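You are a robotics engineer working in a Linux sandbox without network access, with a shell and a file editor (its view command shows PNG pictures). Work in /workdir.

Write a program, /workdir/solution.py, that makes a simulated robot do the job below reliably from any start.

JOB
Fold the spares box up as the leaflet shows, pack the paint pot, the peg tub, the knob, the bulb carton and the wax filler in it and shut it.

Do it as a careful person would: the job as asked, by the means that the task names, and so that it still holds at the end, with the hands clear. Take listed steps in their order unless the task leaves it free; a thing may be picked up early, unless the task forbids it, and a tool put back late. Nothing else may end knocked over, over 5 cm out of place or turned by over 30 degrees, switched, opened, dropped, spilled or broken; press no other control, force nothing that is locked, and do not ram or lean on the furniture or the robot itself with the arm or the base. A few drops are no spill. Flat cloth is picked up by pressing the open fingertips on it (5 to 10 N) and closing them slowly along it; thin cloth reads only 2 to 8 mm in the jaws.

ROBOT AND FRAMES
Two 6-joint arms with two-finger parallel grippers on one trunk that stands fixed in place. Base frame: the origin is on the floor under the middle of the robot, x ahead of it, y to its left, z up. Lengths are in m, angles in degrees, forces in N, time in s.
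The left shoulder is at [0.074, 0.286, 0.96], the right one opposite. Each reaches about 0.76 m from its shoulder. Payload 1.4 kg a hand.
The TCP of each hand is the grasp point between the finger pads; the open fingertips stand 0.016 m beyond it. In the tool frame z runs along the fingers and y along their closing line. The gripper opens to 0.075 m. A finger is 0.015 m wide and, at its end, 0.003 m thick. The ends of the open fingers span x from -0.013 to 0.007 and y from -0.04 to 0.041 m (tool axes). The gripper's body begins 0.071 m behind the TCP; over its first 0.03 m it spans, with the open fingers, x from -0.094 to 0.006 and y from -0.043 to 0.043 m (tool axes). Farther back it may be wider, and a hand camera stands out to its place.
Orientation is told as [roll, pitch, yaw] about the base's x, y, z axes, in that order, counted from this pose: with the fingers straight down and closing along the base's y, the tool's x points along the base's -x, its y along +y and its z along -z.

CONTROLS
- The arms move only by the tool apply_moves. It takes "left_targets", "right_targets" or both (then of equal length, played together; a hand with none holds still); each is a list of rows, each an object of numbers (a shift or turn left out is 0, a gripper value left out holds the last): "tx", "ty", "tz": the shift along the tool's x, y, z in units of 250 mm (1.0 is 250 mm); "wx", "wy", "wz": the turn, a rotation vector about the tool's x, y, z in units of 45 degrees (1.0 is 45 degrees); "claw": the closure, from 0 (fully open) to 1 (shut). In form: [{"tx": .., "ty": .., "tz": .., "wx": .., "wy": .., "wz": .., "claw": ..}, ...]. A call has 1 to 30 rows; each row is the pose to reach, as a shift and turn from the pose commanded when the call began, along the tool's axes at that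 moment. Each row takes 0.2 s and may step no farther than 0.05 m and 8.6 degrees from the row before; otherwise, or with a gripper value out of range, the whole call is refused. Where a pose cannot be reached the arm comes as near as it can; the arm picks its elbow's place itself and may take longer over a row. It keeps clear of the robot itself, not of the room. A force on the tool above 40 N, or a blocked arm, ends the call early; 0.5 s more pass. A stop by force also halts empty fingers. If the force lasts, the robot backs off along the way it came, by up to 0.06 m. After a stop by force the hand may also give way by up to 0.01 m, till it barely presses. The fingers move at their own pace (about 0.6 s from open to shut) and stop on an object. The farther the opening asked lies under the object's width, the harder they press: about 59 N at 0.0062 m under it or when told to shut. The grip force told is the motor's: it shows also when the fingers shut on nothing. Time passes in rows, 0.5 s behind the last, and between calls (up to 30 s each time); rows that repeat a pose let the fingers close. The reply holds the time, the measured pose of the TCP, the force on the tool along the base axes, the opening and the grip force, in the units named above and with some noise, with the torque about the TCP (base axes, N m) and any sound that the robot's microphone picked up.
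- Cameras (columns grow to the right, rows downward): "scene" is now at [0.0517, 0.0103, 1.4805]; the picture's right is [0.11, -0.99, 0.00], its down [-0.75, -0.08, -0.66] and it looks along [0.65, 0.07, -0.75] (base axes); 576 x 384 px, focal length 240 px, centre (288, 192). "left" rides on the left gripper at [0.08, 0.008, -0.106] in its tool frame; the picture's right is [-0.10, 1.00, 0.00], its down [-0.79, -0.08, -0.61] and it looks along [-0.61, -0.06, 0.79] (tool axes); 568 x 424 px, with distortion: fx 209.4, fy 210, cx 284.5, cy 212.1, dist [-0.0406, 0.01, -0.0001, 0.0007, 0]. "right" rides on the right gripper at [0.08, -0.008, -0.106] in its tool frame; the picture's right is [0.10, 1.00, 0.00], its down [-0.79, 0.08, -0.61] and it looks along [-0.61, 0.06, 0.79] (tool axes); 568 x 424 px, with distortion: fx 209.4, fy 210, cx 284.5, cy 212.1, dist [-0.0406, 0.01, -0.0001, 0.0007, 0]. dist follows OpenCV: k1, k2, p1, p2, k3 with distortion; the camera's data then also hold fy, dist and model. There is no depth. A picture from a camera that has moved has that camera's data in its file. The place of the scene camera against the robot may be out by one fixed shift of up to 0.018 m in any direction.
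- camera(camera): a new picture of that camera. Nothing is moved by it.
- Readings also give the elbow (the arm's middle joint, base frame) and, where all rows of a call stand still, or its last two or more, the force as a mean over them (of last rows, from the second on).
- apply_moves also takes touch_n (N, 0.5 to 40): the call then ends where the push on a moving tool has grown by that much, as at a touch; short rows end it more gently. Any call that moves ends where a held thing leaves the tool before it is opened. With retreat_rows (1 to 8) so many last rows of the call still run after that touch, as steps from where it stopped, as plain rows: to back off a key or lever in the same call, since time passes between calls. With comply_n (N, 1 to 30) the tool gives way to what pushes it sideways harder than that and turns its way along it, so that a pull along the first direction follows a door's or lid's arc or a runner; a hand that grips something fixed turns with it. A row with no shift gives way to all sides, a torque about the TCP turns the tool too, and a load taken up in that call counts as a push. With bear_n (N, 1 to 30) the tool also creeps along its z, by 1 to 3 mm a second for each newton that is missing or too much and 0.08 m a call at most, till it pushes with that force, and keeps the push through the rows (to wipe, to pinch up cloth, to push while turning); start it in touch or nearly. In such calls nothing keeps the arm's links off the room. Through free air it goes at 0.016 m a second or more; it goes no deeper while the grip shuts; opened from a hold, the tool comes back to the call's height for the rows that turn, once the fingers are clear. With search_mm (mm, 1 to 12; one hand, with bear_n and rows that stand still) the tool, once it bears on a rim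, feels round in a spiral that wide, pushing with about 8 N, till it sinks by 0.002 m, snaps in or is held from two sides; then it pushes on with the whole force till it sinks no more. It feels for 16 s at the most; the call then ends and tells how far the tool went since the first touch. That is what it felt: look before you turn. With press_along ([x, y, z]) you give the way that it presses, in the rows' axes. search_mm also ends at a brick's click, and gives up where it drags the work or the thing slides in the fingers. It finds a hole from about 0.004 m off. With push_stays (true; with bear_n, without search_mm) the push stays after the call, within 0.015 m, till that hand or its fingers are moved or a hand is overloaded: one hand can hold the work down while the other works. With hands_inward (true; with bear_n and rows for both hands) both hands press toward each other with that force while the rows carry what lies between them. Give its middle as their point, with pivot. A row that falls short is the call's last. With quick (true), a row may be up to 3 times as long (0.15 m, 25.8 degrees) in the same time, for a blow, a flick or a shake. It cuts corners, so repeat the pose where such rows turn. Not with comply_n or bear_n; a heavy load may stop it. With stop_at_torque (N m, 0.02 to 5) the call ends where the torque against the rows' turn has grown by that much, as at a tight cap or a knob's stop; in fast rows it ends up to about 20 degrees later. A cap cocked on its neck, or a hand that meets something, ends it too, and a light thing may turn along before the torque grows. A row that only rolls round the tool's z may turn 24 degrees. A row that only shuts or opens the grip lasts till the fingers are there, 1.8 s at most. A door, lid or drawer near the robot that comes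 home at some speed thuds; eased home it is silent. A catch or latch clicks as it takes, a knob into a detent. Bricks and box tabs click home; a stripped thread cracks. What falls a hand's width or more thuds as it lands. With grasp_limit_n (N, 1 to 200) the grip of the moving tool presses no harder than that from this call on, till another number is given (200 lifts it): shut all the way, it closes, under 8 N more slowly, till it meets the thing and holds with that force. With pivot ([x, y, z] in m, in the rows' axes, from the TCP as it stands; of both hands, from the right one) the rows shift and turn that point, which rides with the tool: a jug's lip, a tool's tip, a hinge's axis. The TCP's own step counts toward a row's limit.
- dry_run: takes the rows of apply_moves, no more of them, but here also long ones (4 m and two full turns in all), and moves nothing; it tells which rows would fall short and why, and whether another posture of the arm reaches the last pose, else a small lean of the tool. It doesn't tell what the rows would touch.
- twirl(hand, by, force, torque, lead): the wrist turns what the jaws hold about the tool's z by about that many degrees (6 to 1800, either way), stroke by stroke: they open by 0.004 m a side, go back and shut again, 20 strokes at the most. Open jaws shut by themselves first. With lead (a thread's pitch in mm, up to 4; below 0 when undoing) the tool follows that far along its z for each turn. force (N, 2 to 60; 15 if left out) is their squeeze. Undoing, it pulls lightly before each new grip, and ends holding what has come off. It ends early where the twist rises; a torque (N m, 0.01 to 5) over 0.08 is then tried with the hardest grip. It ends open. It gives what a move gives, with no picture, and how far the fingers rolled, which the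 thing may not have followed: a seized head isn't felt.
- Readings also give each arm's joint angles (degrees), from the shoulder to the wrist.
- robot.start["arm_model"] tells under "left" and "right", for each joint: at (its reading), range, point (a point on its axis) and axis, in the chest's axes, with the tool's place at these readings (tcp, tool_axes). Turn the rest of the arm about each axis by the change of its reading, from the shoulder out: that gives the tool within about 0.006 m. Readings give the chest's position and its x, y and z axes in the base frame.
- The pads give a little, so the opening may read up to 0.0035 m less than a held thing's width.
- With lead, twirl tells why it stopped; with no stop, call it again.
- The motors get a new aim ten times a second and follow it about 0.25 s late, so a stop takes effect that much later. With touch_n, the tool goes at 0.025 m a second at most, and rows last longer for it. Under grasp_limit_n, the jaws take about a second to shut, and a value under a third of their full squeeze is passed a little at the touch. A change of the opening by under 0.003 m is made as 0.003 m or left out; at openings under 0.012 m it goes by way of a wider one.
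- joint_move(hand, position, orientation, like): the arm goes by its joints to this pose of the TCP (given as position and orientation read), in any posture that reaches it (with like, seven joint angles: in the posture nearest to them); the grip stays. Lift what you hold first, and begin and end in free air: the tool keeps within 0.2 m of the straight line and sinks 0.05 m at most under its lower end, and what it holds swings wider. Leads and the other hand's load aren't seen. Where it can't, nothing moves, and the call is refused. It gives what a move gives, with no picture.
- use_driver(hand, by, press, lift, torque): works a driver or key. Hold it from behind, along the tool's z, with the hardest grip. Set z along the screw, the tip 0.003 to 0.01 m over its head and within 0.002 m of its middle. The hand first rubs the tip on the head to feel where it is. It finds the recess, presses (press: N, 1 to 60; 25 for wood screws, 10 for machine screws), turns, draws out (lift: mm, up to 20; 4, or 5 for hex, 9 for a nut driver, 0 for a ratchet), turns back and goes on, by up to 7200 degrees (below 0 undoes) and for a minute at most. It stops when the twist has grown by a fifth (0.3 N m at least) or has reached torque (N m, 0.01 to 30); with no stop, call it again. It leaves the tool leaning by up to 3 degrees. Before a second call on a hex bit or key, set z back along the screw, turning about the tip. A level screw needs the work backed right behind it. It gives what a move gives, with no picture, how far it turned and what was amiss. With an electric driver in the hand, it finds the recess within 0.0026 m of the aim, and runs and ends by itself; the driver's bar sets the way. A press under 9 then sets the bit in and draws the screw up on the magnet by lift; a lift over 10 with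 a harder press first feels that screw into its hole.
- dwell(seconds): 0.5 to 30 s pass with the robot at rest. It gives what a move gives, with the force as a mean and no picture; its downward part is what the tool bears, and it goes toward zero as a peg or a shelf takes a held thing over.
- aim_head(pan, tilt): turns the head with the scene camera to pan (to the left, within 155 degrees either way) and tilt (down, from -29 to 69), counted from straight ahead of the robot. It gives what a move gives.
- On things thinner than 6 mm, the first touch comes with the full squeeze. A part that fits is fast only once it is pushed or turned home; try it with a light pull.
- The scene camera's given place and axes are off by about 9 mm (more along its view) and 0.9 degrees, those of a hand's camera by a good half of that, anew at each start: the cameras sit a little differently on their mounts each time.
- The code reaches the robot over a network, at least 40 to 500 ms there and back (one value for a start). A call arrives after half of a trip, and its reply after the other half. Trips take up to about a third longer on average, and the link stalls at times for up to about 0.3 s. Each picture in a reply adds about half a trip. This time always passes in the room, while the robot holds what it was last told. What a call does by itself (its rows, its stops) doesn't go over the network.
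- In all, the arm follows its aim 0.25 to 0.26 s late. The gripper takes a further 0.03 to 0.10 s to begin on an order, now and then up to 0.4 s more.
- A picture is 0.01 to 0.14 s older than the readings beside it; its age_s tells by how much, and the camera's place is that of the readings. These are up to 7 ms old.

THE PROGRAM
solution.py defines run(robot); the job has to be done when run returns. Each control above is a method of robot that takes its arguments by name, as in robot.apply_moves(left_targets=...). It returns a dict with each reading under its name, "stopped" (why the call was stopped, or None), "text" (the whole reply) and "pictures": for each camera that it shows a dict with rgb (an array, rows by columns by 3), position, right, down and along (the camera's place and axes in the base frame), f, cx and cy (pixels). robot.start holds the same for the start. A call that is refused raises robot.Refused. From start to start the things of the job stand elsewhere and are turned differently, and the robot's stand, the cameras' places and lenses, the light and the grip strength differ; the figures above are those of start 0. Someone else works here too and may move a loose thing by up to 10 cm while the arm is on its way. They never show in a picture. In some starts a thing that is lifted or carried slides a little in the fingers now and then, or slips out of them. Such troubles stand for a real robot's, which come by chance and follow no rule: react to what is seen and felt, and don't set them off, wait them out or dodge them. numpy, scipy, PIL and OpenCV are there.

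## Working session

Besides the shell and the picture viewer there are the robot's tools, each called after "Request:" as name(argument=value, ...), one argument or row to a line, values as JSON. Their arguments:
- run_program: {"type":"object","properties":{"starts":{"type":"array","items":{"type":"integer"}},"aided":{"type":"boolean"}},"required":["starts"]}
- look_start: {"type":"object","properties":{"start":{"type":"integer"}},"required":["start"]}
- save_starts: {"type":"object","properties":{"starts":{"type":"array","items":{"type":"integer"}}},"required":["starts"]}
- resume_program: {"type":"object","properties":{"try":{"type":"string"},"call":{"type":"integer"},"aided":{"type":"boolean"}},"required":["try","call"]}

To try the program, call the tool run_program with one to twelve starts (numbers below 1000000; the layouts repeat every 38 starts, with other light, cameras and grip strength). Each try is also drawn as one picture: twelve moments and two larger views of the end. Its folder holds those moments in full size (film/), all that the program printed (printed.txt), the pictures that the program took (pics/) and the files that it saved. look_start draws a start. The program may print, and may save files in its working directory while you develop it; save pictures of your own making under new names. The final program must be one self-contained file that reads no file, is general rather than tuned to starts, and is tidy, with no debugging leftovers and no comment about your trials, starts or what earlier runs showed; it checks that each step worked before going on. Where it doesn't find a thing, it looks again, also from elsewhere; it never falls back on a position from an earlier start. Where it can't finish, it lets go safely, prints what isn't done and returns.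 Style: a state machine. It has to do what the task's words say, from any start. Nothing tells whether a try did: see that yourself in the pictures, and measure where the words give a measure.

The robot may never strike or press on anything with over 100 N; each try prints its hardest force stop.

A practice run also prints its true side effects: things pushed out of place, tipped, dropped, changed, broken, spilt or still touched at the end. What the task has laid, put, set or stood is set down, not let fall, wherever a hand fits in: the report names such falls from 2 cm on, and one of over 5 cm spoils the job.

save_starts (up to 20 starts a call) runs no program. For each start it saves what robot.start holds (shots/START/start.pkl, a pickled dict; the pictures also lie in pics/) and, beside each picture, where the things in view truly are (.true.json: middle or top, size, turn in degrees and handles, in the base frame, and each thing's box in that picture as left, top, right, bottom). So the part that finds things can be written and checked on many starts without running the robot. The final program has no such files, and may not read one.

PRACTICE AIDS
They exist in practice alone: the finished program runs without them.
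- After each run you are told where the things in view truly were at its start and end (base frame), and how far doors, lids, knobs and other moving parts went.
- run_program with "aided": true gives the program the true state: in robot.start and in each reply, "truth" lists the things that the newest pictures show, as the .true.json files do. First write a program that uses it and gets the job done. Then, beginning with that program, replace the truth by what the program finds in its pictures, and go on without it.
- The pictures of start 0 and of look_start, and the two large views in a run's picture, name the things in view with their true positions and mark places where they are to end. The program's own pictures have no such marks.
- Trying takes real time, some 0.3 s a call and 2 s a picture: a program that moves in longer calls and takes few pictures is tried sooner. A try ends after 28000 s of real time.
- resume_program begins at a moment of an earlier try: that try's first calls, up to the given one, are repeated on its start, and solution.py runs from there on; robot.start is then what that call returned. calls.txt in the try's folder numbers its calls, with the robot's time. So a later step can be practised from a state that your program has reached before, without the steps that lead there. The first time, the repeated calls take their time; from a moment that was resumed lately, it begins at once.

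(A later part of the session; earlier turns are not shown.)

```bash
cd /workdir; cat src/3_vision.py dev/patch.py
```

```text
# ---------------------------------------------------------------------------------------------
# Seeing the box
# ---------------------------------------------------------------------------------------------

CARD_WARMTH = 0.1  # log(green / blue) of card above that of the table, in light or shade
EDGE_WIDTH = 3  # pixels on each side of an edge that are compared


def sample(image, pixels):
    pixels = pixels.astype(np.float32).reshape(len(pixels), -1, 2)
    return cv2.remap(image, pixels, None, cv2.INTER_LINEAR, borderMode=cv2.BORDER_REPLICATE)


class Picture:
    """One picture, with its camera's pose in the work frame."""

    def __init__(self, data, pose, joints=None):
        self.pose, self.joints = pose, joints
        self.focal = np.array([data['f'], data.get('fy', data['f'])])
        self.centre = np.array([data['cx'], data['cy']])
        self.distortion = data.get('dist', [0.0] * 5)
        self.rgb = cv2.GaussianBlur(data['rgb'].astype(np.float32), (0, 0), 0.7)
        red, green, blue = np.moveaxis(np.log(self.rgb + 4), -1, 0)
        self.warmth, self.redness, self.light = green - blue, red - green, (red + green + blue) / 3
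        self.colours = self.cardness = self.hidden = None
        self.fingers = np.zeros(self.light.shape, bool)

    def project(self, points, pose=None):
        local = carry(inv(self.pose if pose is None else pose), points)
        x, y = np.moveaxis(local[..., :2] / np.maximum(local[..., 2:], 1e-3), -1, 0)
        k1, k2, p1, p2, k3 = self.distortion
        r = np.minimum(x * x + y * y, 4)
        scale = 1 + r * (k1 + r * (k2 + r * k3))
        bent = np.stack([x * scale + 2 * p1 * x * y + p2 * (r + 2 * x * x),
                         y * scale + p1 * (r + 2 * y * y) + 2 * p2 * x * y], -1)
        return self.centre + self.focal * bent

    def shows(self, pixels, border=4):
        return ((pixels > border) & (pixels < np.array(self.light.shape[::-1]) - border)).all(-1)

    def silhouette(self, points):
        """The pixels that a convex body covers."""
        corners = cv2.convexHull(np.int32(np.clip(self.project(points), -2000, 2000)))
        return cv2.fillConvexPoly(np.zeros(self.light.shape, np.uint8), corners, 1) > 0

    def sum_over(self, row_sums, points):
        """The sum of an image over a convex body's silhouette, from the sums along its rows."""
        corners = cv2.convexHull(self.project(points).astype(np.float32))[:, 0]
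        sides = np.roll(corners, -1, 0) - corners
        along = corners[:, None] + sides[:, None] * (np.arange(8)[:, None] + 0.5) / 8 - [0.5, 0]
        return sample(row_sums, along).mean(1) @ sides[:, 1]

    def card_colours(self, blank):
        """The warmth, brightness and redness of the card, taken from the flat blank."""
        middle = np.array(list(itertools.product(span(-0.12, 0.26, 0.01), span(-0.08, 0.08, 0.01), [0])))
        pixels = self.project(carry(blank.pose, middle))
        pixels = pixels[self.shows(pixels)]
        values = np.array([sample(image, pixels) for image in (self.warmth, self.light, self.redness)])
        return np.median(values[:, values[1] > np.percentile(values[1], 80) - 0.3], 1)

    def set_colours(self, colours):
        """Tell card from table, and mask what is neither (mostly the robot)."""
        self.colours = colours
        cardness = (self.warmth - colours[0]) / CARD_WARMTH + 1
        shade = colours[1] - cv2.blur(self.light, (3, 3))
        other = (cardness < -0.75) | (shade > 1.3) | (shade > 0.85) & (cardness < 0.4)
        self.cardness = np.clip(cardness, 0, 1).astype(np.float32)
        self.hidden = cv2.dilate(other.astype(np.float32), np.ones((5, 5)))
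        return self

    def expected_edges(self, box, pose):
        """The edges of the box that should show: card against table, or lit against shaded."""
        points, outward, normals = box.edges()
        eye = pose[:3, 3]
        distance = norm(points - eye, axis=1)
        sight = (points - eye) / distance[:, None]
        across = unit(np.cross(sight, np.cross(outward, normals)))
        across *= np.sign((across * outward).sum(1) + 1e-9)[:, None]
        corners = points + normals * np.sign((across * normals).sum(1))[:, None] * CARD / 2
        step = (CARD + 1.5 * distance / self.focal[0])[:, None]
        behind = box.first_hit(eye, corners + across * step)[0]
        visible = (1 - box.first_hit(eye, points)[1]) * distance < 0.006
        faces = box.frames()[behind, :3, 2]
        lit = (-np.sign((normals * sight).sum(1)) * normals[:, 2]
               + np.sign((faces * sight).sum(1)) * faces[:, 2])
        over_beam = points + (eye - points) * np.clip(BEAM_TOP / eye[2], 0, 1)
        visible &= np.minimum(points[:, 0], over_beam[:, 0]) > BEAM_FRONT + 0.025
        outline = behind < 0
        points = np.where(outline[:, None], corners, points)
        keep = (visible & (outline | (abs(lit) > 0.35)) & self.shows(self.project(points, pose))
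                & (sight @ pose[:3, 2] > 0.3))
        return (points[keep], np.cross(outward, normals)[keep], across[keep],
                np.where(outline, 0, np.sign(lit))[keep], BLANK.edge_panels[keep])

    def match(self, box, pose, reach):
        """Look for the expected edges within so many metres of where they should be."""
        points, tangents, across, shading, panels = self.expected_edges(box, pose)
        if not len(points):
            return None
        pixels = self.project(points, pose)
        slopes = np.stack([self.project(points + 1e-4 * axis, pose) - pixels
                           for axis in (X, Y, Z)], -1) / 1e-4
        normals = unit(np.einsum('nij,nj->ni', slopes, tangents))[:, ::-1] * [1, -1]
        normals *= np.sign(np.einsum('ni,nij,nj->n', normals, slopes, across))[:, None]
        slopes = np.einsum('ni,nij->nj', normals, slopes)
        window = np.clip(reach * norm(slopes, axis=1), 1.5, 30)
        half = int(window.max()) + 2
        steps = np.arange(-half - EDGE_WIDTH, half + EDGE_WIDTH + 1)
        lines = pixels[:, None] + normals[:, None] * steps[:, None]
        values = np.where(shading[:, None] == 0, sample(self.cardness, lines),
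                          shading[:, None] * sample(self.light, lines) / 0.3).astype(np.float32)
        kernel = np.r_[[1.0] * EDGE_WIDTH, 0, [-1.0] * EDGE_WIDTH][None] / EDGE_WIDTH
        inner = slice(EDGE_WIDTH, -EDGE_WIDTH)
        hidden = cv2.filter2D(sample(self.hidden, lines), -1, abs(kernel))[:, inner] > 0.01
        response = cv2.filter2D(values, -1, kernel)[:, inner]
        before, peak, after = response[:, :-2], response[:, 1:-1], response[:, 2:]
        found = np.where((peak >= before) & (peak >= after) & ~hidden[:, 1:-1],
                         np.clip(peak, 0, 1), 0)
        offsets = (np.arange(1 - half, half)
                   + 0.5 * (before - after) / np.minimum(before - 2 * peak + after, -1e-6))
        worth = found * np.exp(-0.5 * (np.clip(offsets, -99, 99) / window[:, None]) ** 2)
        best = np.arange(len(points)), worth.argmax(1)
        return dict(points=points, panels=panels, slopes=slopes, window=window,
                    offsets=offsets[best], found=(found[best] > 0.45) & (worth[best] > 0.05),
                    worth=worth[best], open=~hidden[:, half], outline=shading == 0)


def edge_jacobians(box, eye, match):
    """How the matched edges move in the picture with the box's place, the creases and the camera."""
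    points, slopes = match['points'], match['slopes']
    frames = box.frames()
    axes = np.einsum('pij,pj->pi', frames[:, :3, :3], BLANK.axes)
    pivots = carry(frames, BLANK.pivots[:, None])[:, 0]
    turns = (np.cross(axes, points[:, None] - pivots) * slopes[:, None]).sum(-1)
    of_box = np.c_[slopes[:, :2], np.radians(turns) * BLANK.carried_by[match['panels']]]
    return of_box, -np.c_[slopes, np.cross(points - eye, slopes)]


def nudged(pose, vector):
    """A camera's pose after a small shift and a small turn about its own place."""
    return shift(*pose[:3, 3]) @ pose_from(vector) @ shift(*-pose[:3, 3]) @ pose


def fit_box(box, pictures, box_slack, camera_slacks, reaches):
    """Fit the box's place and creases, and each camera's pose, to the edges in the pictures.

    The slacks say how far each may be off: x, y, yaw and the creases; each camera's shift and turn.
    Returns the box, the cameras' poses and the information that the edges gave on all of these.
    """
    size = len(box_slack)
    prior = np.diag(np.r_[box_slack, np.repeat(camera_slacks, 3)] ** -2.0)
    change, information = np.zeros(len(prior)), np.zeros_like(prior)

    def state():
        angles = {name: box.angles[name] + by for name, by in zip(BLANK.names[1:], change[3:])}
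        poses = [nudged(picture.pose, by) for picture, by in zip(pictures, change[size:].reshape(-1, 6))]
        return Box(placed(*place_of(box.pose) + change[:3]), angles), poses

    for reach in reaches:
        now, poses = state()
        rows, offsets, spreads = [np.zeros((0, len(prior)))], [[]], [[]]
        for k, (picture, pose) in enumerate(zip(pictures, poses)):
            match = picture.match(now, pose, reach)
            if match is None:
                continue
            row = np.zeros((len(match['points']), len(prior)))
            row[:, :size], row[:, size + 6 * k:size + 6 * k + 6] = edge_jacobians(now, pose[:3, 3], match)
            found = match['found']
            rows.append(row[found])
            offsets.append(match['offsets'][found])
            spreads.append(np.maximum(match['window'] / 4, np.where(match['outline'], 0.7, 1.0))[found])
        rows, offsets, spreads = map(np.concatenate, (rows, offsets, spreads))
        step = np.zeros(len(prior))
        for _ in range(6):
            weights = 0.5 / (spreads ** 2 + (offsets - rows @ step) ** 2)
            information = rows.T @ (rows * weights[:, None])
            step = np.linalg.solve(information + prior, rows.T @ (weights * offsets) - prior @ change)
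        change += step
    return *state(), information


def agreement(box, pictures, poses, reach=0.002):
    """For each panel, how many of its edge points are borne out, and how many should be."""
    tally = np.zeros((2, len(BLANK.names)))
    for picture, pose in zip(pictures, poses):
        match = picture.match(box, pose, reach)
        if match is not None:
            seen = match['open']
            tally += [np.bincount(match['panels'][seen], counts[seen], len(BLANK.names))
                      for counts in (np.minimum(match['worth'] / 0.7, 1), np.ones(len(seen)))]
    return tally


# ---------------------------------------------------------------------------------------------
# The table and what stands on it
# ---------------------------------------------------------------------------------------------

CELL = 0.005
MAP_CORNER = np.array([0.0, -0.7])
MAP_POINTS = np.stack(np.meshgrid(np.arange(0, 1.0, CELL), np.arange(-0.7, 0.8, CELL), [0.0],
                                  indexing='ij'), -1)[:, :, 0]
WORK_AREA = (abs(MAP_POINTS[..., 0] - 0.45) < 0.25) & (abs(MAP_POINTS[..., 1]) < 0.42)
BOARD_HEIGHT = 0.012


def from_above(picture, image, height=0.0):
    """An image of this picture as a map of the plane at that height."""
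    return sample(image, picture.project(MAP_POINTS + height * Z))


def distance_to(mask):
    return cv2.distanceTransform((~mask).astype(np.uint8), cv2.DIST_L2, 5) * CELL


def opened(mask, size):
    disc = cv2.getStructuringElement(cv2.MORPH_ELLIPSE, (size, size))
    return cv2.morphologyEx(mask.astype(np.uint8), cv2.MORPH_OPEN, disc) > 0


def largest_part(mask):
    count, labels, stats, _ = cv2.connectedComponentsWithStats(mask.astype(np.uint8))
    return labels == 1 + stats[1:, 4].argmax() if count > 1 else mask


def hull_of(mask):
    filled = np.zeros(mask.shape, np.uint8)
    if mask.any():
        cv2.fillConvexPoly(filled, cv2.convexHull(cv2.findNonZero(mask.astype(np.uint8))), 1)
    return filled > 0


def search_box(picture, box, ignore):
    """Where on the table the outline of the box, folded as it is, suits the scene picture best."""
    card = from_above(picture, picture.cardness) * ~ignore
    eye, middle, size = picture.pose[:3, 3], box.pose[:2, 3], 80
    found = []
    for yaw in range(-180, 180, 4):
        shape = np.zeros((2 * size + 1, 2 * size + 1), np.uint8)
        for frame, corners in zip(box.changed(pose=placed(*middle, yaw)).frames(), BLANK.corners):
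            corners = carry(frame, corners)
            on_table = eye[:2] + (corners - eye)[:, :2] * eye[2] / (eye[2] - corners[:, 2:])
            cv2.fillPoly(shape, [np.int32((on_table - middle)[:, ::-1] / CELL + size + 0.5)], 1)
        shape = shape.astype(np.float32)
        scores = cv2.filter2D(card, -1, 1.1 * shape - cv2.GaussianBlur(shape, (0, 0), 3))
        best = np.where(WORK_AREA, scores, -np.inf).argmax()
        found.append((scores.flat[best], *MAP_POINTS.reshape(-1, 3)[best, :2], yaw))
    return box.changed(pose=placed(*max(found)[1:]))


def search_blank(picture):
    """The flat blank in a first scene picture, whose colours are set on the way."""
    warmth, redness, light = (from_above(picture, image)
                              for image in (picture.warmth, picture.redness, picture.light))
    bright = WORK_AREA & (light > np.percentile(light[WORK_AREA], 75) - 0.2)
    card = bright & (warmth > np.percentile(warmth[bright], 70))
    picture.set_colours([np.median(image[card]) for image in (warmth, light, redness)])
    board = (redness > picture.colours[2] + 0.04) | (light < picture.colours[1] - 0.3)
    blank = search_box(picture, Box(placed(0.4, 0.0, 0.0)), board)
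    picture.set_colours(picture.card_colours(blank))
    return blank


class Room:
    """Maps of the table top, the board and the things that stand tall on the table."""

    def __init__(self, picture, blank):
        cardness = (from_above(picture, picture.warmth) - picture.colours[0]) / CARD_WARMTH + 1
        light = from_above(picture, picture.light) - picture.colours[1]
        card = distance_to(blank.clearance(MAP_POINTS[:, :, None], np.zeros(1)) < 0.002) < 0.012
        in_view = picture.shows(picture.project(MAP_POINTS)) & (MAP_POINTS[..., 0] > 0.22)
        wood = (abs(cardness) < 0.55) & (light > -0.55)
        free = largest_part(opened((wood | card) & in_view, 5))
        top = hull_of(opened(free & wood, 5))
        white = (cardness < -0.6) & (light > -0.15) & (distance_to(top) < 0.15)
        count, labels = cv2.connectedComponents(opened(top & ~free, 5).astype(np.uint8))
        brown = np.bincount(labels.ravel(), ((cardness > 0.3) * 1.0 - white).ravel(), count)
        self.board = hull_of(labels == 1 + brown[1:].argmax()) if count > 1 else labels > 0
        tall = opened((top & ~free | white) & in_view & (distance_to(self.board) > 0.03), 7)
        first_row = in_view.any(1).argmax()
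        top[:first_row] = top[first_row + 1]
        self.to_board, self.to_tall = distance_to(self.board), distance_to(tall)
        self.on_table = distance_to(~top) - distance_to(top)
        self.spares = {}  # the poses of those that are not in the box

    @staticmethod
    def read(chart, points):
        cells = np.int32((points[..., :2] - MAP_CORNER) / CELL + 0.5)
        return chart[np.clip(cells[..., 0], 0, chart.shape[0] - 1),
                     np.clip(cells[..., 1], 0, chart.shape[1] - 1)]

    def clearance(self, middles, radii):
        """How far balls (..., balls, 3) are from the board, the spares and what stands tall."""
        board = np.maximum(self.read(self.to_board, middles), middles[..., 2] - BOARD_HEIGHT)
        apart = (np.minimum(board, self.read(self.to_tall, middles)) - radii).min(-1)
        for name, pose in self.spares.items():
            apart = np.minimum(apart, SPARES[name].clearance(pose, middles, radii))
        return apart


# ======================= DEV PATCH =======================
import builtins, pickle, time, base64, zlib, traceback
_LOG=open('log.txt','w')
def print(*a): builtins.print(*a,file=_LOG); _LOG.flush()
SHORT={'left side':'LS','right side':'RS','left front ear':'LFE','right front ear':'RFE','left back ear':'LBE','right back ear':'RBE','front wall':'FW','wall top':'WT','inner wall':'IW','back wall':'BW','lid':'LID','lid flap':'TK','left lid wing':'LW','right lid wing':'RW'}
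class D: pics=0; n=0; truth={}; G=None; looks=[]; job=None; last={}; t=0
class Proxy:
    def __init__(s,r): s._r=r; s.start=r.start; s.Refused=r.Refused
    def __getattr__(s,k):
        f=getattr(s._r,k)
        def g(**kw):
            D.n+=1; r=f(**kw); D.t=r.get('t',D.t)
            if k=='camera':
                for t in r.get('truth') or []: D.truth[t['name']]=dict(t,call=D.n)
                D.pics+=1; open('piclist.txt','a').write('%d %s\n'%(D.n,kw['camera']))
            else:
                x=[l for l in r['text'].split('\n') if l.strip() and not l.startswith(('left_','right_','chest','head','t:','left joints','right joints','stopped in'))]
                if r.get('stopped') or x: print('  #%d'%D.n,k,r.get('stopped') or '',' / '.join(x)[:260])
            return r
        return g
def true_box(since):
    T={k:v for k,v in D.truth.items() if v['call']>since}
    if 'spares box' not in T: return None,{},0
    b=T['spares box']; A=[(0,0)]; B=[b['centre'][:2]]
    for n,p in (('left side',(0,.1065)),('right side',(0,-.1065)),('front wall',(-.0766,0)),('back wall',(.0766,0))):
        if 'spares box '+n in T: A.append(p); B.append(T['spares box '+n]['pivot'][:2])
    A,B=np.array(A),np.array(B); yaw=b['yaw']+90
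    if len(A)>2 and b['tilt']<3:
        a,c=A-A.mean(0),B-B.mean(0); yaw=np.degrees(np.arctan2((a[:,0]*c[:,1]-a[:,1]*c[:,0]).sum(),(a*c).sum()))
    P=placed(0,0,yaw); P[:2,3]=B.mean(0)-P[:2,:2]@A.mean(0)
    return (P if D.G is None else D.G@P),{k[11:]:v['now'] for k,v in T.items() if 'now' in v},b['tilt']
def fp(p): return '(%.3f %.3f %.1f)'%tuple(place_of(p))
def snap(tag='',always=True):
    n=D.n; D.job.rig.robot.camera(camera='scene'); P,A,tilt=true_box(n)
    ch={k:v for k,v in A.items() if abs(v-D.last.get(k,0))>2}; D.last.update(ch)
    mv=P is not None and distance_between(place_of(P),D.last.get('P',np.zeros(3)))>.004
    if mv: D.last['P']=place_of(P)
    if always or ch or mv: print('  #%d'%D.n,tag,fp(P) if mv else '','tilt %d'%tilt if tilt else '',' '.join('%s=%.0f'%(SHORT[k],v) for k,v in ch.items()))
_pic=Rig.picture
def picture(self,side=None):
    p=_pic(self,side); p.call=D.n; p.index=D.pics-1; p.side=side; return p
Rig.picture=picture
def watch(name):
    f=getattr(Performer,name)
    def g(self,*a,**k):
        before=self.box; n=D.n; pics=[]; op=self.rig.picture; err=None; t0=time.process_time()
        self.rig.picture=lambda side=None:(pics.append(op(side)),pics[-1])[1]
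        try: out=f(self,*a,**k)
        except Setback as e: err=e; out=None
        finally: del self.rig.picture
        if not pics:
            if err: raise err
            return out
        P,A,tilt=true_box(pics[0].call-1)
        D.looks.append(dict(kind=name,args=a,before=(before.pose,before.angles),after=(self.box.pose,self.box.angles),truth=(P,A,tilt),hands={s:(self.rig.pose(s),self.rig.gap(s),self.rig.joints(s)) for s in (1,-1)},
            pics=[dict(call=p.call,index=p.index,side=p.side,pose=p.pose,colours=p.colours,f=p.focal[0],fy=p.focal[1],cx=p.centre[0],cy=p.centre[1],dist=p.distortion) for p in pics]))
        pickle.dump(D.looks,open('looks.pkl','wb'))
        if P is None: print(' %s #%d'%(name,D.n),fp(self.box.pose),' '.join('%s=%.0f'%(SHORT[k],v) for k,v in self.box.angles.items() if k!='floor' and abs(v-before.angles[k])>3),err or '')
        else:
            d=(place_of(self.box.pose)-place_of(P))*[1e3,1e3,1]
            if name=='inspect' or err or abs(d).max()>3 or any(abs(self.box.angles[k]-v)>5 for k,v in A.items()): print(' %s #%d'%(name,D.n),fp(P),'err %.0f %.0f %.1f'%tuple(d),'tilt %d'%tilt if tilt else '',' '.join('%s=%.0f%s'%(SHORT[k],v,'(%+.0f)'%(self.box.angles[k]-v) if abs(self.box.angles[k]-v)>3 else '') for k,v in A.items() if abs(v-D.last.get(k,0))>2 or abs(self.box.angles[k]-v)>5),err or '')
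            D.last.update(A); D.last['P']=place_of(P)
            if OPT.get('truth'):
                self.box=Box(P if OPT['truth']>1 or err or abs(d).max()>6 else self.box.pose,before.angles|A); err=None
        if err: raise err
        return out
    setattr(Performer,name,g)
watch('look'); watch('inspect')
def trace(name):
    f=getattr(Performer,name)
    def g(self,side,*a,**k):
        try: return f(self,side,*a,**k)
        finally:
            if OPT.get('snap') and (OPT['snap']==1 or any(w==D.job.task or w!='lid' and w in D.job.task for w in OPT['snap'].split(','))):
                r=self.rig; e=(inv(self.box.pose)@r.pose(side))[:3,3]-(inv(self.box.pose)@r.aim(side))[:3,3]; fr=traceback.extract_stack()[-2]
                snap('%s %s:%d %s lag%s g%.0f F%s'%(name,fr.name[:10],fr.lineno%100,'LR'[side<0],np.int32(np.round(e*1e3)),r.gap(side)*1e3,np.int32(r.reading[r.arms[side].name+'_contact_force'])),norm(e)>.008 and name=='move' or name in('grip','jaws') and .004<r.gap(side)<.02)
    setattr(Performer,name,g)
for _n in ('move','grip','push','jaws'): trace(_n)
_send=Rig.send; D.moves=[]
def send(self,side,poses,gap=None,**k):
    out=_send(self,side,poses,gap,**k); n=self.arms[side].name
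    D.moves.append((D.n,side,self.commanded[side],self.read_pose(side),self.reading[n+'_contact_force'],self.reading[n+'_ft_torque']))
    return out
Rig.send=send
def save_state(job,state):
    r=job.rig; S=dict(state=state,n=D.n,G=D.G,rig={k:v for k,v in r.__dict__.items() if k not in('robot','reading','arms','picture')},arms={s:a.__dict__ for s,a in r.arms.items()},room=job.room.__dict__,box=(job.do.box.pose,job.do.box.angles),
        job={k:v for k,v in job.__dict__.items() if k not in('rig','room','planner','do','packer')},packed=job.packer.packed)
    open('state_%03d.pkl'%D.n,'wb').write(zlib.compress(pickle.dumps(S)))
def stage(name):
    f=getattr(Job,name)
    def g(self):
        if name in('position','inspect','fold') or name.startswith(('pack','shut','pick')): save_state(self,name)
        if name in ('fold',): print('== %s #%d t=%.0f'%(self.task,D.n,D.t),fp(self.do.box.pose),self.style)
        elif name not in('inspect','position'): print('== %s #%d t=%.0f'%(name,D.n,D.t))
        if name=='position' and OPT.get('until') in self.to_fold: return None
        out=f(self)
        if name=='fold' and OPT.get('once'): self.do.inspect(); return None
        if name=='survey':
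            P=true_box(0)[0]
            if P is not None: D.G=None; D.G=self.do.box.pose@inv(true_box(0)[0]); print('gauge',fp(D.G))
        return out
    g.__name__=name; setattr(Job,name,g)
for _n in [k for k,v in vars(Job).items() if callable(v) and v.__code__.co_argcount==1]: stage(_n)
_find=Packer.find
def find(self,name,pictures,*a):
    ok=_find(self,name,pictures,*a); t=D.truth.get(name); hand=pictures[0].side
    if t and t['call']>=pictures[0].call and ok and D.G is not None:
        c=carry(D.G,np.array([t['centre']])-[0,0,.74+SPARES[name].height/2])[0]; P=self.where(name); d=(P[:3,3]-c)*1e3
        y=wrap(place_of(P)[2]-t['yaw']-place_of(D.G)[2],180)*(not SPARES[name].round)
        if len(pictures)>1 or norm(d)>18: print('  find',name,len(pictures),hand,'err %.0f %.0f %.0f, %.0f'%(*d,y),'tilt %d'%t['tilt'] if t['tilt'] else '')
    elif not ok and (hand or t and t['call']>=pictures[0].call): print('  not seen',name,len(pictures),hand,'#%d'%D.n)
    return ok
Packer.find=find
_tr=Packer.transfer
def transfer(self,name,plan):
    v=plan.hold[:3,2]; print('  %s %s room %.0f worth %.0f head %d tilt %.0f %.0f'%(name,'LR'[plan.side<0],plan.room*1e3,plan.worth*1e3,plan.heading,*np.degrees(np.arcsin(v[:2]))),fp(self.where(name)),'->',fp(inv(self.do.box.pose)@plan.goal)); return _tr(self,name,plan)
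Packer.transfer=transfer
_ch=Planner.choose
def choose(self,step,styles,box,places):
    r=_ch(self,step,styles,box,places)
    if len(places)>1: print('  choose',*getattr(step,'keywords',{}).values(),'room %.0f'%(r[0]*1e3),np.round(r[1],3),*(r[2] or {}).values())
    return r
Planner.choose=choose
MOST_SETBACKS=OPT.get('setbacks',MOST_SETBACKS)
def run(robot):
    try:
        if STATE:
            S=pickle.loads(zlib.decompress(base64.b64decode(STATE))); job=D.job=Job.__new__(Job); r=job.rig=Rig.__new__(Rig); r.robot=Proxy(robot); r.sounds=''; r.__dict__.update(S['rig']); r.arms={s:Arm(s) for s in (1,-1)}
            for s in r.arms: r.arms[s].__dict__.update(S['arms'][s])
            D.G=S['G']; D.n=S['n']; r.wait(.5); job.room=Room.__new__(Room); job.room.__dict__=S['room']; job.planner=Planner(r,job.room); job.do=Performer(r,job.planner,Box(*S['box'])); job.__dict__.update(S['job']); job.tries['setbacks']=0
            job.packer=Packer(job.do); job.packer.packed=S.get('packed',{})
            if not isinstance(job.room.spares,dict): job.room.spares={n:shift(*c[:2],.012) for n,c in zip(SPARES,job.room.spares)}
            if 'experiment' in globals(): save_state(job,S['state']); return experiment(job,job.do,r)
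            job.run(getattr(job,OPT.get('state',S['state'])))
        else:
            job=D.job=Job(Proxy(robot)); job.run(job.survey)
    except Exception: print(traceback.format_exc()[-1500:])
    finally: pickle.dump(D.moves,open('moves.pkl','wb')); print('END #%d t=%.0f cpu=%.0f'%(D.n,D.t,time.process_time()))
```

```bash
cd /workdir; cat src/3b_spares.py src/5b_packplan.py src/8_packer.py; cat dev/lg; dev/lg 077 | tail -40
```

```text
# ---------------------------------------------------------------------------------------------
# The spares
# ---------------------------------------------------------------------------------------------

SEEN_SHARE = 0.45  # so much of a spare's top has to show its colour


class Spare:
    """A spare's shape, the grip that it stands, its place in the box and its colour.

    Its frame is the middle of its underside, with x along its length. Each border (a, b, c) of
    its colour asks for a * redness + b * warmth > c, both counted from those of the card.
    """

    def __init__(self, squeeze, slot, borders, rings=None, size=None):
        self.squeeze, self.slot, self.borders, self.round = squeeze, slot, borders, bool(rings)
        if rings:
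            self.hull = np.array([(radius * cos, radius * sin, height) for radius, height in rings
                                  for cos, sin in map(cos_sin, range(0, 360, 30))])
        else:
            self.hull = size * np.array(list(itertools.product((-0.5, 0, 0.5), (-0.5, 0.5), (0, 1))))
        self.length, self.width, self.height = np.ptp(self.hull, axis=0)
        self.gap = min(FULL_GAP, self.width + 0.038)

    def clearance(self, pose, middles, radii):
        """How far balls (..., balls, 3) are from the spare at this pose."""
        local = carry(inv(pose), middles)
        corner = self.round * self.width / 2
        beside = abs(local[..., :2]) - [self.length / 2 - corner, self.width / 2 - corner]
        beside = np.maximum(norm(np.maximum(beside, 0), axis=-1) - corner, 0)
        return (np.hypot(beside, np.maximum(local[..., 2] - self.height, 0)) - radii).min(-1)

    def coloured(self, picture):
        """For each pixel, from 0 to 1, whether it has the spare's colour."""
        red, warm = picture.redness - picture.colours[2], picture.warmth - picture.colours[0]
        inside = np.min([(a * red + b * warm - c) / np.hypot(a, b) for a, b, c in self.borders], 0)
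        lit = np.clip((picture.light - picture.colours[1] + 1.8) / 0.6, 0.3, 1)
        return (np.clip(0.5 + inside / 0.04, 0, 1) * lit * ~picture.fingers).astype(np.float32)

    def evidence(self, picture, pose):
        """For each pixel: 1 if it has the spare's colour, -1 if one from round about the spare."""
        own = self.coloured(picture)
        inner, outer = (picture.silhouette(carry(pose, self.hull + grown * np.sign(self.hull) * [1, 1, 0]))
                        for grown in (0.012, 0.035))
        bins = tuple(np.int32(np.clip(image / 0.015 + 50, 0, 149))
                     for image in (picture.redness, picture.warmth))
        around = outer & ~inner & ~picture.fingers & (own < 0.2)
        counts = np.zeros((150, 150), np.float32)
        np.add.at(counts, (bins[0][around], bins[1][around]), 1 / max(around.sum(), 1))
        usual = np.clip(cv2.GaussianBlur(counts, (0, 0), 1.3)[bins] / 0.0015, 0, 1)
        return ((own + (1 - own) * (0.5 - 1.5 * usual)) * ~picture.fingers).astype(np.float32)

    def search(self, pictures, floors, weights):
        """The likeliest pose, given maps of what the spare may stand on and of where to expect it."""
        chart = 0
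        for picture in pictures:
            pixels = picture.project(MAP_POINTS + (floors + 0.75 * self.height)[..., None] * Z)
            chart = chart + sample(self.coloured(picture), pixels) * picture.shows(pixels)
        chart = cv2.GaussianBlur(chart, (0, 0), 2) - 0.8 * cv2.GaussianBlur(chart, (0, 0), 7)
        best = (chart * weights).argmax()
        return shift(*MAP_POINTS.reshape(-1, 3)[best, :2], floors.flat[best])

    def fit(self, pictures, pose, rise=0.0):
        """The pose that suits the pictures, up to `rise` above or below this one, and how much
        of the spare's top has its colour there. The top counts twice: labels are lower down."""
        def totals(images):
            return [np.cumsum(image, 1, dtype=np.float32) for image in images]

        def pose_at(place):
            return raised(placed(*place[:3]), pose[2, 3] + rise * np.tanh(place[3]))

        def shares(row_sums, place, hull):
            points = carry(pose_at(place), hull)
            return np.array([picture.sum_over(sums, points)
                             for picture, sums in zip(pictures, row_sums)]) / areas

        def misfit(place):
            both = shares(evidence, place, self.hull) + shares(evidence, place, top)
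            return 0.03 * place[3] ** 2 - np.average(both, weights=np.sqrt(areas))

        top = np.maximum(self.hull, [-1, -1, 0.65 * self.height])
        whole = totals(np.ones(picture.light.shape) for picture in pictures)
        place, areas = np.r_[place_of(pose), 0.0], 1.0
        areas = np.maximum(shares(whole, place, top), 1)
        for _ in range(2):
            evidence = totals(self.evidence(picture, pose_at(place)) for picture in pictures)
            start = min((place + [0, 0, yaw, 0] for yaw in range(0, 180, 15)), key=misfit)
            simplex = start + np.vstack([np.zeros(4), np.diag([0.005, 0.005, 10, 0.3])])
            place = minimize(misfit, start, method='Nelder-Mead',
                             options=dict(initial_simplex=simplex, xatol=0.3, fatol=3e-4)).x
        own = totals(self.coloured(picture) for picture in pictures)
        return pose_at(place), shares(own, place, top).max()

    def hold(self, pitch, lean):
        """A hand's pose on the spare, its open fingertips just clear of what the spare stands on."""
        pose = leaning(LEFT, lean, pitch) @ shift(0.003, 0, 0.01)
        corners = np.array(list(itertools.product((0.007, -0.01), (self.gap / 2, -self.gap / 2), [0])))
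        return raised(pose, 0.2 * self.height + 0.001 - carry(pose, corners)[:, 2].min())


SPARES = {
    'paint pot': Spare(25, (0.043, 0.055), [(0, -1, 0.38), (-1, 0, 0.2)],
                       rings=[(0.018, 0), (0.018, 0.036)]),
    'peg tub': Spare(20, (0.015, -0.006), [(1, 1, 0.15), (1, -0.2, 0.03), (-0.6, 1, -0.08)],
                     rings=[(0.021, 0), (0.021, 0.027)]),
    'knob': Spare(25, (0.048, -0.06), [(-2.75, 1, 0.15), (1, 0.4, -0.22)],
                  rings=[(0.008, 0), (0.015, 0.017), (0.015, 0.022), (0.008, 0.028)]),
    'bulb carton': Spare(10, (-0.016, 0.055), [(-1, -0.2, 0.25), (0.3, 1, -0.36)],
                         size=(0.052, 0.034, 0.032)),
    'wax filler': Spare(12, (-0.011, -0.06), [(1, -1, 0.27), (1, 0, 0.0)],
                        size=(0.068, 0.022, 0.02))}


# ---------------------------------------------------------------------------------------------
# Planning the packing
# ---------------------------------------------------------------------------------------------

HOLDS = list(itertools.product((10, 0, 20, -15, 30, 38, 45, 52), (0, 10, -10)))  # pitch and lean
HEADINGS = np.arange(-180, 180, 15.0)
OVER_WALL = 0.075  # how high a spare's underside is carried
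INSIDE = np.array([[-0.048, -0.088], [0.066, 0.088]])  # what the lid's flap and wings leave free
Transfer = collections.namedtuple('Transfer', 'worth room side heading hold goal')


def in_box(box, points):
    return (abs(carry(inv(box.pose), points)[..., :2]) < [WALL_X, SIDE_Y]).all(-1)


def reach_into_box(do, side, pitch, heading):
    """What packing asks of the box's place: a hand gets to each spare's slot."""
    for spare in SPARES.values():
        pose = shift(*spare.slot) @ turn(Z, heading * spare.round) @ spare.hold(pitch, 0)
        do.move(side, [raised(pose, OVER_WALL), pose])


class PackPlan:
    """How one spare gets from where it stands into the box, or else to a handier spot."""

    def __init__(self, planner, box, packed, name):
        self.planner, self.box, self.spare = planner, box, SPARES[name]
        self.start = planner.room.spares[name]
        self.room = copy.copy(planner.room)
        self.room.spares = ({other: pose for other, pose in planner.room.spares.items() if other != name}
                            | {other: box.pose @ pose for other, pose in packed.items()})
        self.holds = np.array([self.spare.hold(*hold) for hold in HOLDS])
        self.hold_costs = abs(np.array(HOLDS) - [10, 0]) @ [1e-4, 4e-4]

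    def hand_room(self, side, poses, gap):
        """The room of a hand that comes down to each pose; fingers need less than the rest."""
        room = self.planner.arms[side].reach(np.stack([poses, raised(poses, OVER_WALL)]))[1].min(0)
        alive, hand = room > 0, hand_balls(gap)
        middles, radii = carry(poses[alive], hand[:, :3]), hand[:, 3]
        fingers = np.arange(len(hand)) < 2 * len(FINGER_BALLS)
        middles[..., fingers, 2] = np.maximum(middles[..., fingers, 2], 0.018) + 0.004
        body = self.planner.arm_room(side, poses[alive], watching_pose(-side), HAND_BALLS)
        off_table = (middles[..., 2] - radii)[..., ~fingers].min(-1)
        radii = radii - 0.008 * fingers
        room[alive] = np.min([room[alive], body, off_table, self.box.clearance(middles, radii),
                              self.room.clearance(middles, radii)], 0)
        return np.minimum(room, AMPLE - 0.008)

    def slots(self):
        """Free poses in the box, the nearest to the spare's own slot first, and their costs."""
        spare = self.spare
        offsets = np.array(list(itertools.product(span(-0.1, 0.1, 0.01), span(-0.16, 0.16, 0.02), (0, 90))))
        costs = abs(offsets) @ [0.1, 0.1, 5e-5 + spare.round]
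        poses = raised(placed(*(offsets + [*spare.slot, 0]).T), CARD)
        hull = carry(poses, spare.hull)
        free = ((hull[..., :2] > INSIDE[0]) & (hull[..., :2] < INSIDE[1])).all((-1, -2))
        for name, pose in self.room.spares.items():
            free &= SPARES[name].clearance(pose, carry(self.box.pose, hull), 0) > 0.006
        order = np.flatnonzero(free)[costs[free].argsort()]
        order = np.r_[order[:1], order[1::1 + len(order) // 10]]
        return self.box.pose @ poses[order], costs[order]

    def spots(self, side):
        """Free poses on the table from which this arm can pack, and their costs."""
        points = MAP_POINTS[54:130:6, ::6].reshape(-1, 3)
        free = np.minimum(Room.read(self.room.on_table, points) - 0.02, Room.read(self.room.to_board, points))
        for things in (self.room, self.box):
            free = np.minimum(free, things.clearance(points[:, None] + 0.03 * Z, np.zeros(1)) * 1.6)
        far = norm(points - self.planner.arms[side].foot * [1, 1, 0], axis=1)
        costs = 0.15 * np.maximum(abs(far - 0.37) - 0.05, 0) + 0.01 * norm(points - self.start[:3, 3], axis=1)
        costs[(free < 0.047) | (self.box.clearance(points[:, None], np.zeros(1)) < 0.06)] = 1
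        order = costs.argsort()[:16:2]
        return shift(*points[order].T), costs[order]

    def best(self, side, goals, costs, headings):
        """The best transfer by this arm to one of these poses, turned by one of these headings."""
        askew = abs(wrap(HEADINGS, 180)) * (not self.spare.round)
        picks = self.hand_room(side, self.start @ turn(Z, HEADINGS)[:, None] @ self.holds, self.spare.gap)
        pick_worth = picks - np.where(askew > 46, 1, 2e-4 * askew)[:, None]
        pick_worth += 0.01 * self.planner.arms[side].reach(self.start @ turn(Z, HEADINGS) @ self.holds[0])[1][:, None]
        holds = np.argsort(self.hold_costs - pick_worth.max(0))[:8]
        goals = (goals[:, None] @ turn(Z, headings)).reshape(-1, 4, 4)
        lays = self.hand_room(side, goals[:, None] @ self.holds[holds], self.spare.width + 0.012)
        lay_worth = lays - np.repeat(costs, len(headings))[:, None]
        lay_worth += 0.01 * self.planner.arms[side].reach(goals @ self.holds[0])[1][:, None]
        plans = []
        for column, hold in enumerate(holds):
            pick, lay = pick_worth[:, hold].argmax(), lay_worth[:, column].argmax()
            room = min(picks[pick, hold], lays[lay, column])
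            worth = pick_worth[pick, hold] + lay_worth[lay, column] + room - self.hold_costs[hold]
            plans.append(Transfer(worth, room, side, HEADINGS[pick], self.holds[hold], goals[lay]))
        return max(plans, key=lambda plan: plan.worth)

    def into_box(self, side):
        slots = self.slots()
        if not len(slots[0]):
            raise Setback('there is no room left in the box')
        return self.best(side, *slots, HEADINGS if self.spare.round else np.array([0.0, 180.0]))

    def nearer(self, side, packer):
        return self.best(side, *self.spots(packer), HEADINGS)


def next_transfer(planner, box, packed, packer):
    """The spare to move next and how: straight into the box if any can go there with ease."""
    names = sorted(planner.room.spares, key=lambda name: norm(
        planner.room.spares[name][:2, 3] - planner.arms[packer].foot[:2]))
    plans, options = {name: PackPlan(planner, box, packed, name) for name in names}, []
    for direct in (True, False):
        for name, side in itertools.product(names, (packer, -packer)):
            transfer = plans[name].into_box(side) if direct else plans[name].nearer(side, packer)
            if direct or norm((transfer.goal - plans[name].start)[:2, 3]) > 0.08:
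                options.append((name, transfer))
                if transfer.room > ENOUGH and transfer.worth > 2.5 * ENOUGH:
                    return options[-1]
    return max(options, key=lambda option: option[1].worth)


class Packer:
    """Keeps track of the spares, and moves them."""

    def __init__(self, do):
        self.do, self.rig, self.room = do, do.rig, do.planner.room
        self.packed = {}  # their poses in the box frame

    def where(self, name):
        return self.do.box.pose @ self.packed[name] if name in self.packed else self.room.spares[name]

    def note(self, name, pose):
        self.packed.pop(name, None)
        self.room.spares.pop(name, None)
        if in_box(self.do.box, pose[None, :3, 3])[0]:
            self.packed[name] = inv(self.do.box.pose) @ pose
        else:
            self.room.spares[name] = pose

    def find(self, name, pictures, within=2.0, rise=0.0):
        """Look for a spare, first of all where it was. Tells whether it was seen."""
        spare, room = SPARES[name], self.room
        last = self.where(name)[:3, 3] if name in self.packed | room.spares else MAP_POINTS[room.board].mean(0)
        away = norm((MAP_POINTS - last)[..., :2], axis=-1)
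        likely = (room.on_table > 0) & (room.to_tall > 0.02) | (room.to_board < 0.02)
        weights = (likely & (away < within) & (MAP_POINTS[..., 0] > BEAM_FRONT)) / (1 + (away / 0.15) ** 2)
        floors = np.where(in_box(self.do.box, MAP_POINTS), CARD, room.board * BOARD_HEIGHT)
        pose, share = spare.fit(pictures, spare.search(pictures, floors, weights), rise)
        if share > SEEN_SHARE:
            self.note(name, pose)
        return share > SEEN_SHARE

    def look_closely(self, name, side, grasp):
        """See a spare from beside and from above the grasp. Tells whether it was seen."""
        above = raised(backed(grasp, 0.02), 0.065)
        aside = raised(above, 0.03) @ shift(y=np.array([0.09, -0.09, 0.05, -0.05]))
        room = self.do.planner.arm_room(side, aside, watching_pose(-side))
        balls = hand_balls(FULL_GAP)
        room = np.minimum(room, self.do.box.clearance(carry(aside, balls[:, :3]), balls[:, 3]))
        pictures = []
        for view in (aside[np.minimum(room, ENOUGH).argmax()], above):
            self.do.travel(side, view, FULL_GAP)
            pictures.append(self.rig.picture(side))
        planned = self.where(name)
        if not self.find(name, pictures[1:], 0.14):
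            return False
        return norm((self.where(name) - planned)[:2, 3]) > 0.04 or self.find(name, pictures, 0.03, 0.018)

    def holds(self, side, spare):
        return 0.55 * spare.width < self.rig.gap(side) < spare.width + 0.006

    def set_down(self, side, spare, pose):
        """Lower a spare till it stands, let go and rise."""
        rig = self.rig
        rig.move(side, [raised(pose, 0.015)], step=0.012)
        for depth in span(0, 0.028, 0.004):
            rig.move(side, [raised(pose, -depth)], step=0.005)
            height = rig.pose(side)[2, 3] - pose[2, 3]
            if height > 0.005 - depth:
                break
        rig.move(side, [raised(pose, height - 0.002)])
        rig.jaws(side, rig.gap(side) + 0.014, spare.squeeze)
        rig.move(side, [raised(pose, OVER_WALL)], step=0.015)

    def transfer(self, name, plan):
        """Move a spare as planned, unless a close look shows that it stands otherwise."""
        rig, spare, side, planned = self.rig, SPARES[name], plan.side, self.where(name)
        if not self.look_closely(name, side, planned @ turn(Z, plan.heading) @ plan.hold):
            raise Lost(name)
        seen = self.where(name)
        turned = wrap(place_of(seen)[2] - place_of(planned)[2], 180) * (not spare.round)
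        if norm((seen - planned)[:2, 3]) > 0.025 or abs(turned) > 20:
            return
        grasp = shift(*seen[:3, 3]) @ turn(Z, place_of(planned)[2] + turned + plan.heading) @ plan.hold
        lifted = raised(grasp, OVER_WALL - seen[2, 3])
        rig.move(side, [raised(grasp, 0.045)], spare.gap)
        rig.move(side, [grasp, grasp], step=0.01)
        rig.jaws(side, 0.0, spare.squeeze)
        if not self.holds(side, spare):
            raise Setback(f'the jaws missed the {name}')
        goal, box = plan.goal, self.do.box
        load = np.c_[carry(inv(plan.hold), spare.hull[::2]), np.zeros(len(spare.hull[::2]))]
        self.note(name, shift(*goal[:3, 3] * [1, 1, 0]))
        self.room.spares.pop(name, None)
        try:
            rig.move(side, [lifted], step=0.012)
            self.do.travel(side, raised(goal @ plan.hold, OVER_WALL), load=load)
            if name in self.packed:
                self.do.look(side)
                goal = self.do.box.pose @ inv(box.pose) @ goal
            self.set_down(side, spare, goal @ plan.hold)
        except Setback:
            goal = shift(*rig.pose(side)[:2, 3])
            rig.wait(1)
            if self.holds(side, spare) and rig.grip_force(side) > 3:
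                rig.move(side, [raised(rig.pose(side), max(0, lifted[2, 3] - rig.pose(side)[2, 3]))])
                self.do.travel(side, lifted, load=load)
                self.set_down(side, spare, grasp)
                goal = seen
            raise
        finally:
            self.note(name, goal)


#!/bin/bash
for d in runs/$1*; do echo "--- $d"; sed -n "${2:-1},${3:-\$}p" $d/log.txt; done
--- runs/077_start14
  choose room 28 [ 0.42  -0.055 18.   ] 1 25 40 0.06
  #787 move take:91 R lag[-1  1  2] g40 F[-3  0  1]   LBE=85
  #792 jaws let_go:0 R lag[1 4 2] g25 F[0 0 0] (0.419 -0.046 19.0)  
 inspect #798 (0.419 -0.046 19.0) err -5 1 -0.3  RFE=90(-6) LW=85 LS=89 
== lid #798 t=996 (0.415 -0.045 18.7) {'side': 1, 'pitch': 25, 'lean': 40, 'along': 0.06}
 look #802 (0.419 -0.046 19.1) err -3 -1 -0.5  LW=85(+7) TK=103 
  #806 grip take:92 R lag[ 1 -1  2] g9 F[ 0 -1  1]   
  #814 push lever:65 L lag[ 1  6 -8] g0 F[ 0  0 -2] (0.419 -0.048 17.8)  
  #816 push lever:65 L lag[  1   7 -10] g0 F[ 1  1 -1]   RBE=87 LBE=87
  #818 push lever:65 L lag[ 3  7 -9] g0 F[1 1 0]   LID=2
  #824 push lever:65 L lag[ 5  3 -4] g0 F[2 0 0]   LID=4
  #826 push lever:65 L lag[ 4  2 -5] g0 F[1 0 0]   RBE=89 LBE=89
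  #830 push lever:65 L lag[10  2 -1] g0 F[2 0 0]   LID=12
  #832 push lever:65 L lag[13  2  0] g0 F[3 0 0]   LID=17
  #834 push lever:65 L lag[13  0  1] g0 F[1 0 0]   LID=24
  #836 push lever:65 L lag[11 -1  3] g0 F[ 4  0 -1]   LID=32
  #838 push lever:65 L lag[16 -3  8] g0 F[0 1 0]   LID=37
  #840 push lever:65 L lag[19 -6 11] g0 F[3 0 1]   LID=43 TK=113
  #848 push lever:65 L lag[ 35 -14  23] g0 F[5 0 3] (0.418 -0.047 18.7)  
  #852 jaws let_go:0 R lag[-1 -2  1] g30 F[ 0 -1  0] (0.410 -0.042 28.1)  LID=48 TK=116
  #854 move let_go:1 R lag[-2  2 -2] g30 F[ 0  0 -1]   TK=104
  #857 push lever:65 L lag[ 8 -4  8] g0 F[1 0 2] (0.400 -0.044 37.7)  BW=90 LID=44
  #859 push lever:65 L lag[11 -5 10] g0 F[3 1 2]   LID=48
  #861 push lever:65 L lag[11 -5 11] g0 F[1 0 1]   LID=56
  #863 push lever:65 L lag[10 -7 12] g0 F[1 0 3]   LID=64
  #865 push lever:65 L lag[ 9 -9 12] g0 F[0 0 3]   LID=73
  #867 push lever:65 L lag[ 7 -8 13] g0 F[0 0 2]   LID=82 LW=87
  #871 push lever:65 L lag[  7 -11  15] g0 F[0 0 1]   LID=84
  #873 push press:46 L lag[ 15 -30  35] g0 F[0 0 9]   LID=93
  #876 move shut_lid:77 L lag[-1  0 -2] g0 F[1 0 0]   BW=83 LID=67
 inspect #880 (0.400 -0.044 37.8) err -5 -0 -0.2  FW=90(-8) RW=87 LID=64 LBE=89(-6) 
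END #880 t=1058 cpu=6
```

```bash
cd /workdir; dev/lg 070 | grep -n "==\|inspect" | tail -20; ls runs/070_start14/state_*; dev/build truth=1 snap=lid setbacks=2 resume=070:464 state=position
```

```text
2:== inner wall #379 t=515 (0.431 0.077 0.0) {'side': -1, 'lean': 10, 'helper_pitch': 0}
25: inspect #448 (0.435 0.077 -0.3) err -1 -2 0.2  RFE=90(-5) 
28: inspect #464 (0.362 0.019 59.2) err -1 -1 -0.2  WT=80(-9) RFE=90(-5) 
29:== lid flap #464 t=586 (0.361 0.018 59.0) {'pitch': 38, 'lean': 0, 'along': 0.035}
40: inspect #515 (0.361 0.015 58.8) err -1 0 -0.0  WT=79(-10) 
43: inspect #531 (0.360 0.137 42.0) err -0 -1 -0.0  IW=100(-7) 
44:== left lid wing #531 t=668 (0.360 0.135 42.0) {'pitch': 30, 'lean': 0, 'along': 0.035}
53: inspect #575 (0.365 0.147 42.2) err -1 -2 -0.3  IW=100(-7) LW=85(-6) 
56: inspect #591 (0.371 -0.004 29.6) err -3 -0 -0.2   
57:== right lid wing #591 t=735 (0.368 -0.005 29.5) {'pitch': 38, 'lean': 0, 'along': 0.035}
64: inspect #635 (0.377 0.002 29.2) err -4 -1 -0.1   
65:== back wall #635 t=781 (0.373 0.001 29.1) {'side': 1, 'pitch': 20, 'lean': 0, 'along': 0.04}
87: inspect #695 (0.380 -0.001 27.5) err -4 -0 -0.3  LID=-0(+3) 
runs/070_start14/state_379.pkl
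runs/070_start14/state_445.pkl
runs/070_start14/state_448.pkl
runs/070_start14/state_464.pkl
runs/070_start14/state_511.pkl
runs/070_start14/state_515.pkl
runs/070_start14/state_531.pkl
runs/070_start14/state_571.pkl
runs/070_start14/state_575.pkl
runs/070_start14/state_591.pkl
runs/070_start14/state_631.pkl
runs/070_start14/state_635.pkl
runs/070_start14/state_691.pkl
/workdir/runs/070_start14/state_464.pkl fold
```

Request:
resume_program(
  try="070_start14",
  call=464,
  aided=true,
)

```text
start 14: the program ran to its end; ended at 1075 s after 412 calls; force stops 0; side effects: none; picture: runs/078_start14/film.png
truly, at the start (base frame, m): spares box middle [0.395, 0.037, 0.741], turned -74.0 degrees; paint pot middle [0.708, -0.201, 0.77], turned -90.0 degrees; spares box inside top [0.396, 0.037, 0.743], turned -74.0 degrees; peg tub middle [0.686, -0.285, 0.765], turned -90.0 degrees; knob middle [0.621, -0.201, 0.766], turned -90.0 degrees; bulb carton middle [0.591, -0.283, 0.768], turned -82.0 degrees; wax filler middle [0.518, -0.221, 0.762], turned -95.0 degrees; spares box wall top middle [0.272, 0.002, 0.741], turned to -0.0 degrees (shut 90.0, open 0.0); spares box front wall middle [0.298, 0.009, 0.741], turned to -0.0 degrees (shut 90.0, open 0.0); spares box inner wall middle [0.247, -0.006, 0.741], turned to 0.0 degrees (shut 90.0, open 0.0); spares box left front ear middle [0.26, 0.133, 0.741], turned to -0.0 degrees (shut 90.0, open 0.0); spares box right front ear middle [0.332, -0.116, 0.741], turned to -0.0 degrees (shut 90.0, open 0.0); spares box left side middle [0.358, 0.162, 0.741], turned to 0.0 degrees (shut 90.0, open 0.0); spares box right side middle [0.431, -0.088, 0.741], turned to 0.0 degrees (shut 90.0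, open 0.0); spares box back wall middle [0.491, 0.065, 0.741], turned to -0.0 degrees (shut 90.0, open 0.0); spares box left back ear middle [0.454, 0.189, 0.741], turned to 0.0 degrees (shut 90.0, open 0.0)
truly, at the end (base frame, m): spares box left lid wing middle [0.426, 0.166, 0.768], turned to 87.7 degrees (shut 90.0, open 0.0); spares box left side middle [0.42, 0.167, 0.765], turned to 89.6 degrees (shut 90.0, open 0.0); spares box lid middle [0.483, 0.08, 0.786], turned to 94.5 degrees (shut 90.0, open 0.0); spares box wall top middle [0.415, 0.037, 0.789], turned to 78.0 degrees (shut 90.0, open 0.0); spares box back wall middle [0.543, 0.118, 0.765], turned to 87.5 degrees (shut 90.0, open 0.0); spares box front wall middle [0.412, 0.035, 0.765], turned to 89.5 degrees (shut 90.0, open 0.0); spares box inner wall middle [0.418, 0.039, 0.767], turned to 101.0 degrees (shut 90.0, open 0.0); spares board middle [0.616, -0.243, 0.746], turned -90.0 degrees; spares box right side middle [0.534, -0.013, 0.765], turned to 89.6 degrees (shut 90.0, open 0.0); spares box right lid wing middle [0.536, -0.008, 0.768], turned to 87.7 degrees (shut 90.0, open 0.0)
truly, parts that move: spares box wall top turns from 90 (shut) to 0 (open) degrees: -0 at the start, -0 to 98.5 on the way, 78 at the end; spares box front wall turns from 90 (shut) to 0 (open) degrees: -0 at the start, -0 to 90.7 on the way, 89.5 at the end; spares box inner wall turns from 90 (shut) to 0 (open) degrees: 0 at the start, 0 to 109.5 on the way, 101 at the end; spares box left front ear turns from 90 (shut) to 0 (open) degrees: -0 at the start, -0 to 92.8 on the way, 89.6 at the end; spares box right front ear turns from 90 (shut) to 0 (open) degrees: -0 at the start, -0 to 104.7 on the way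, 89.6 at the end; spares box left side turns from 90 (shut) to 0 (open) degrees: 0 at the start, 0 to 90.2 on the way, 89.6 at the end; spares box right side turns from 90 (shut) to 0 (open) degrees: 0 at the start, 0 to 91.7 on the way, 89.6 at the end; spares box back wall turns from 90 (shut) to 0 (open) degrees: -0 at the start, -1.4 to 90.5 on the way, 87.5 at the end
```

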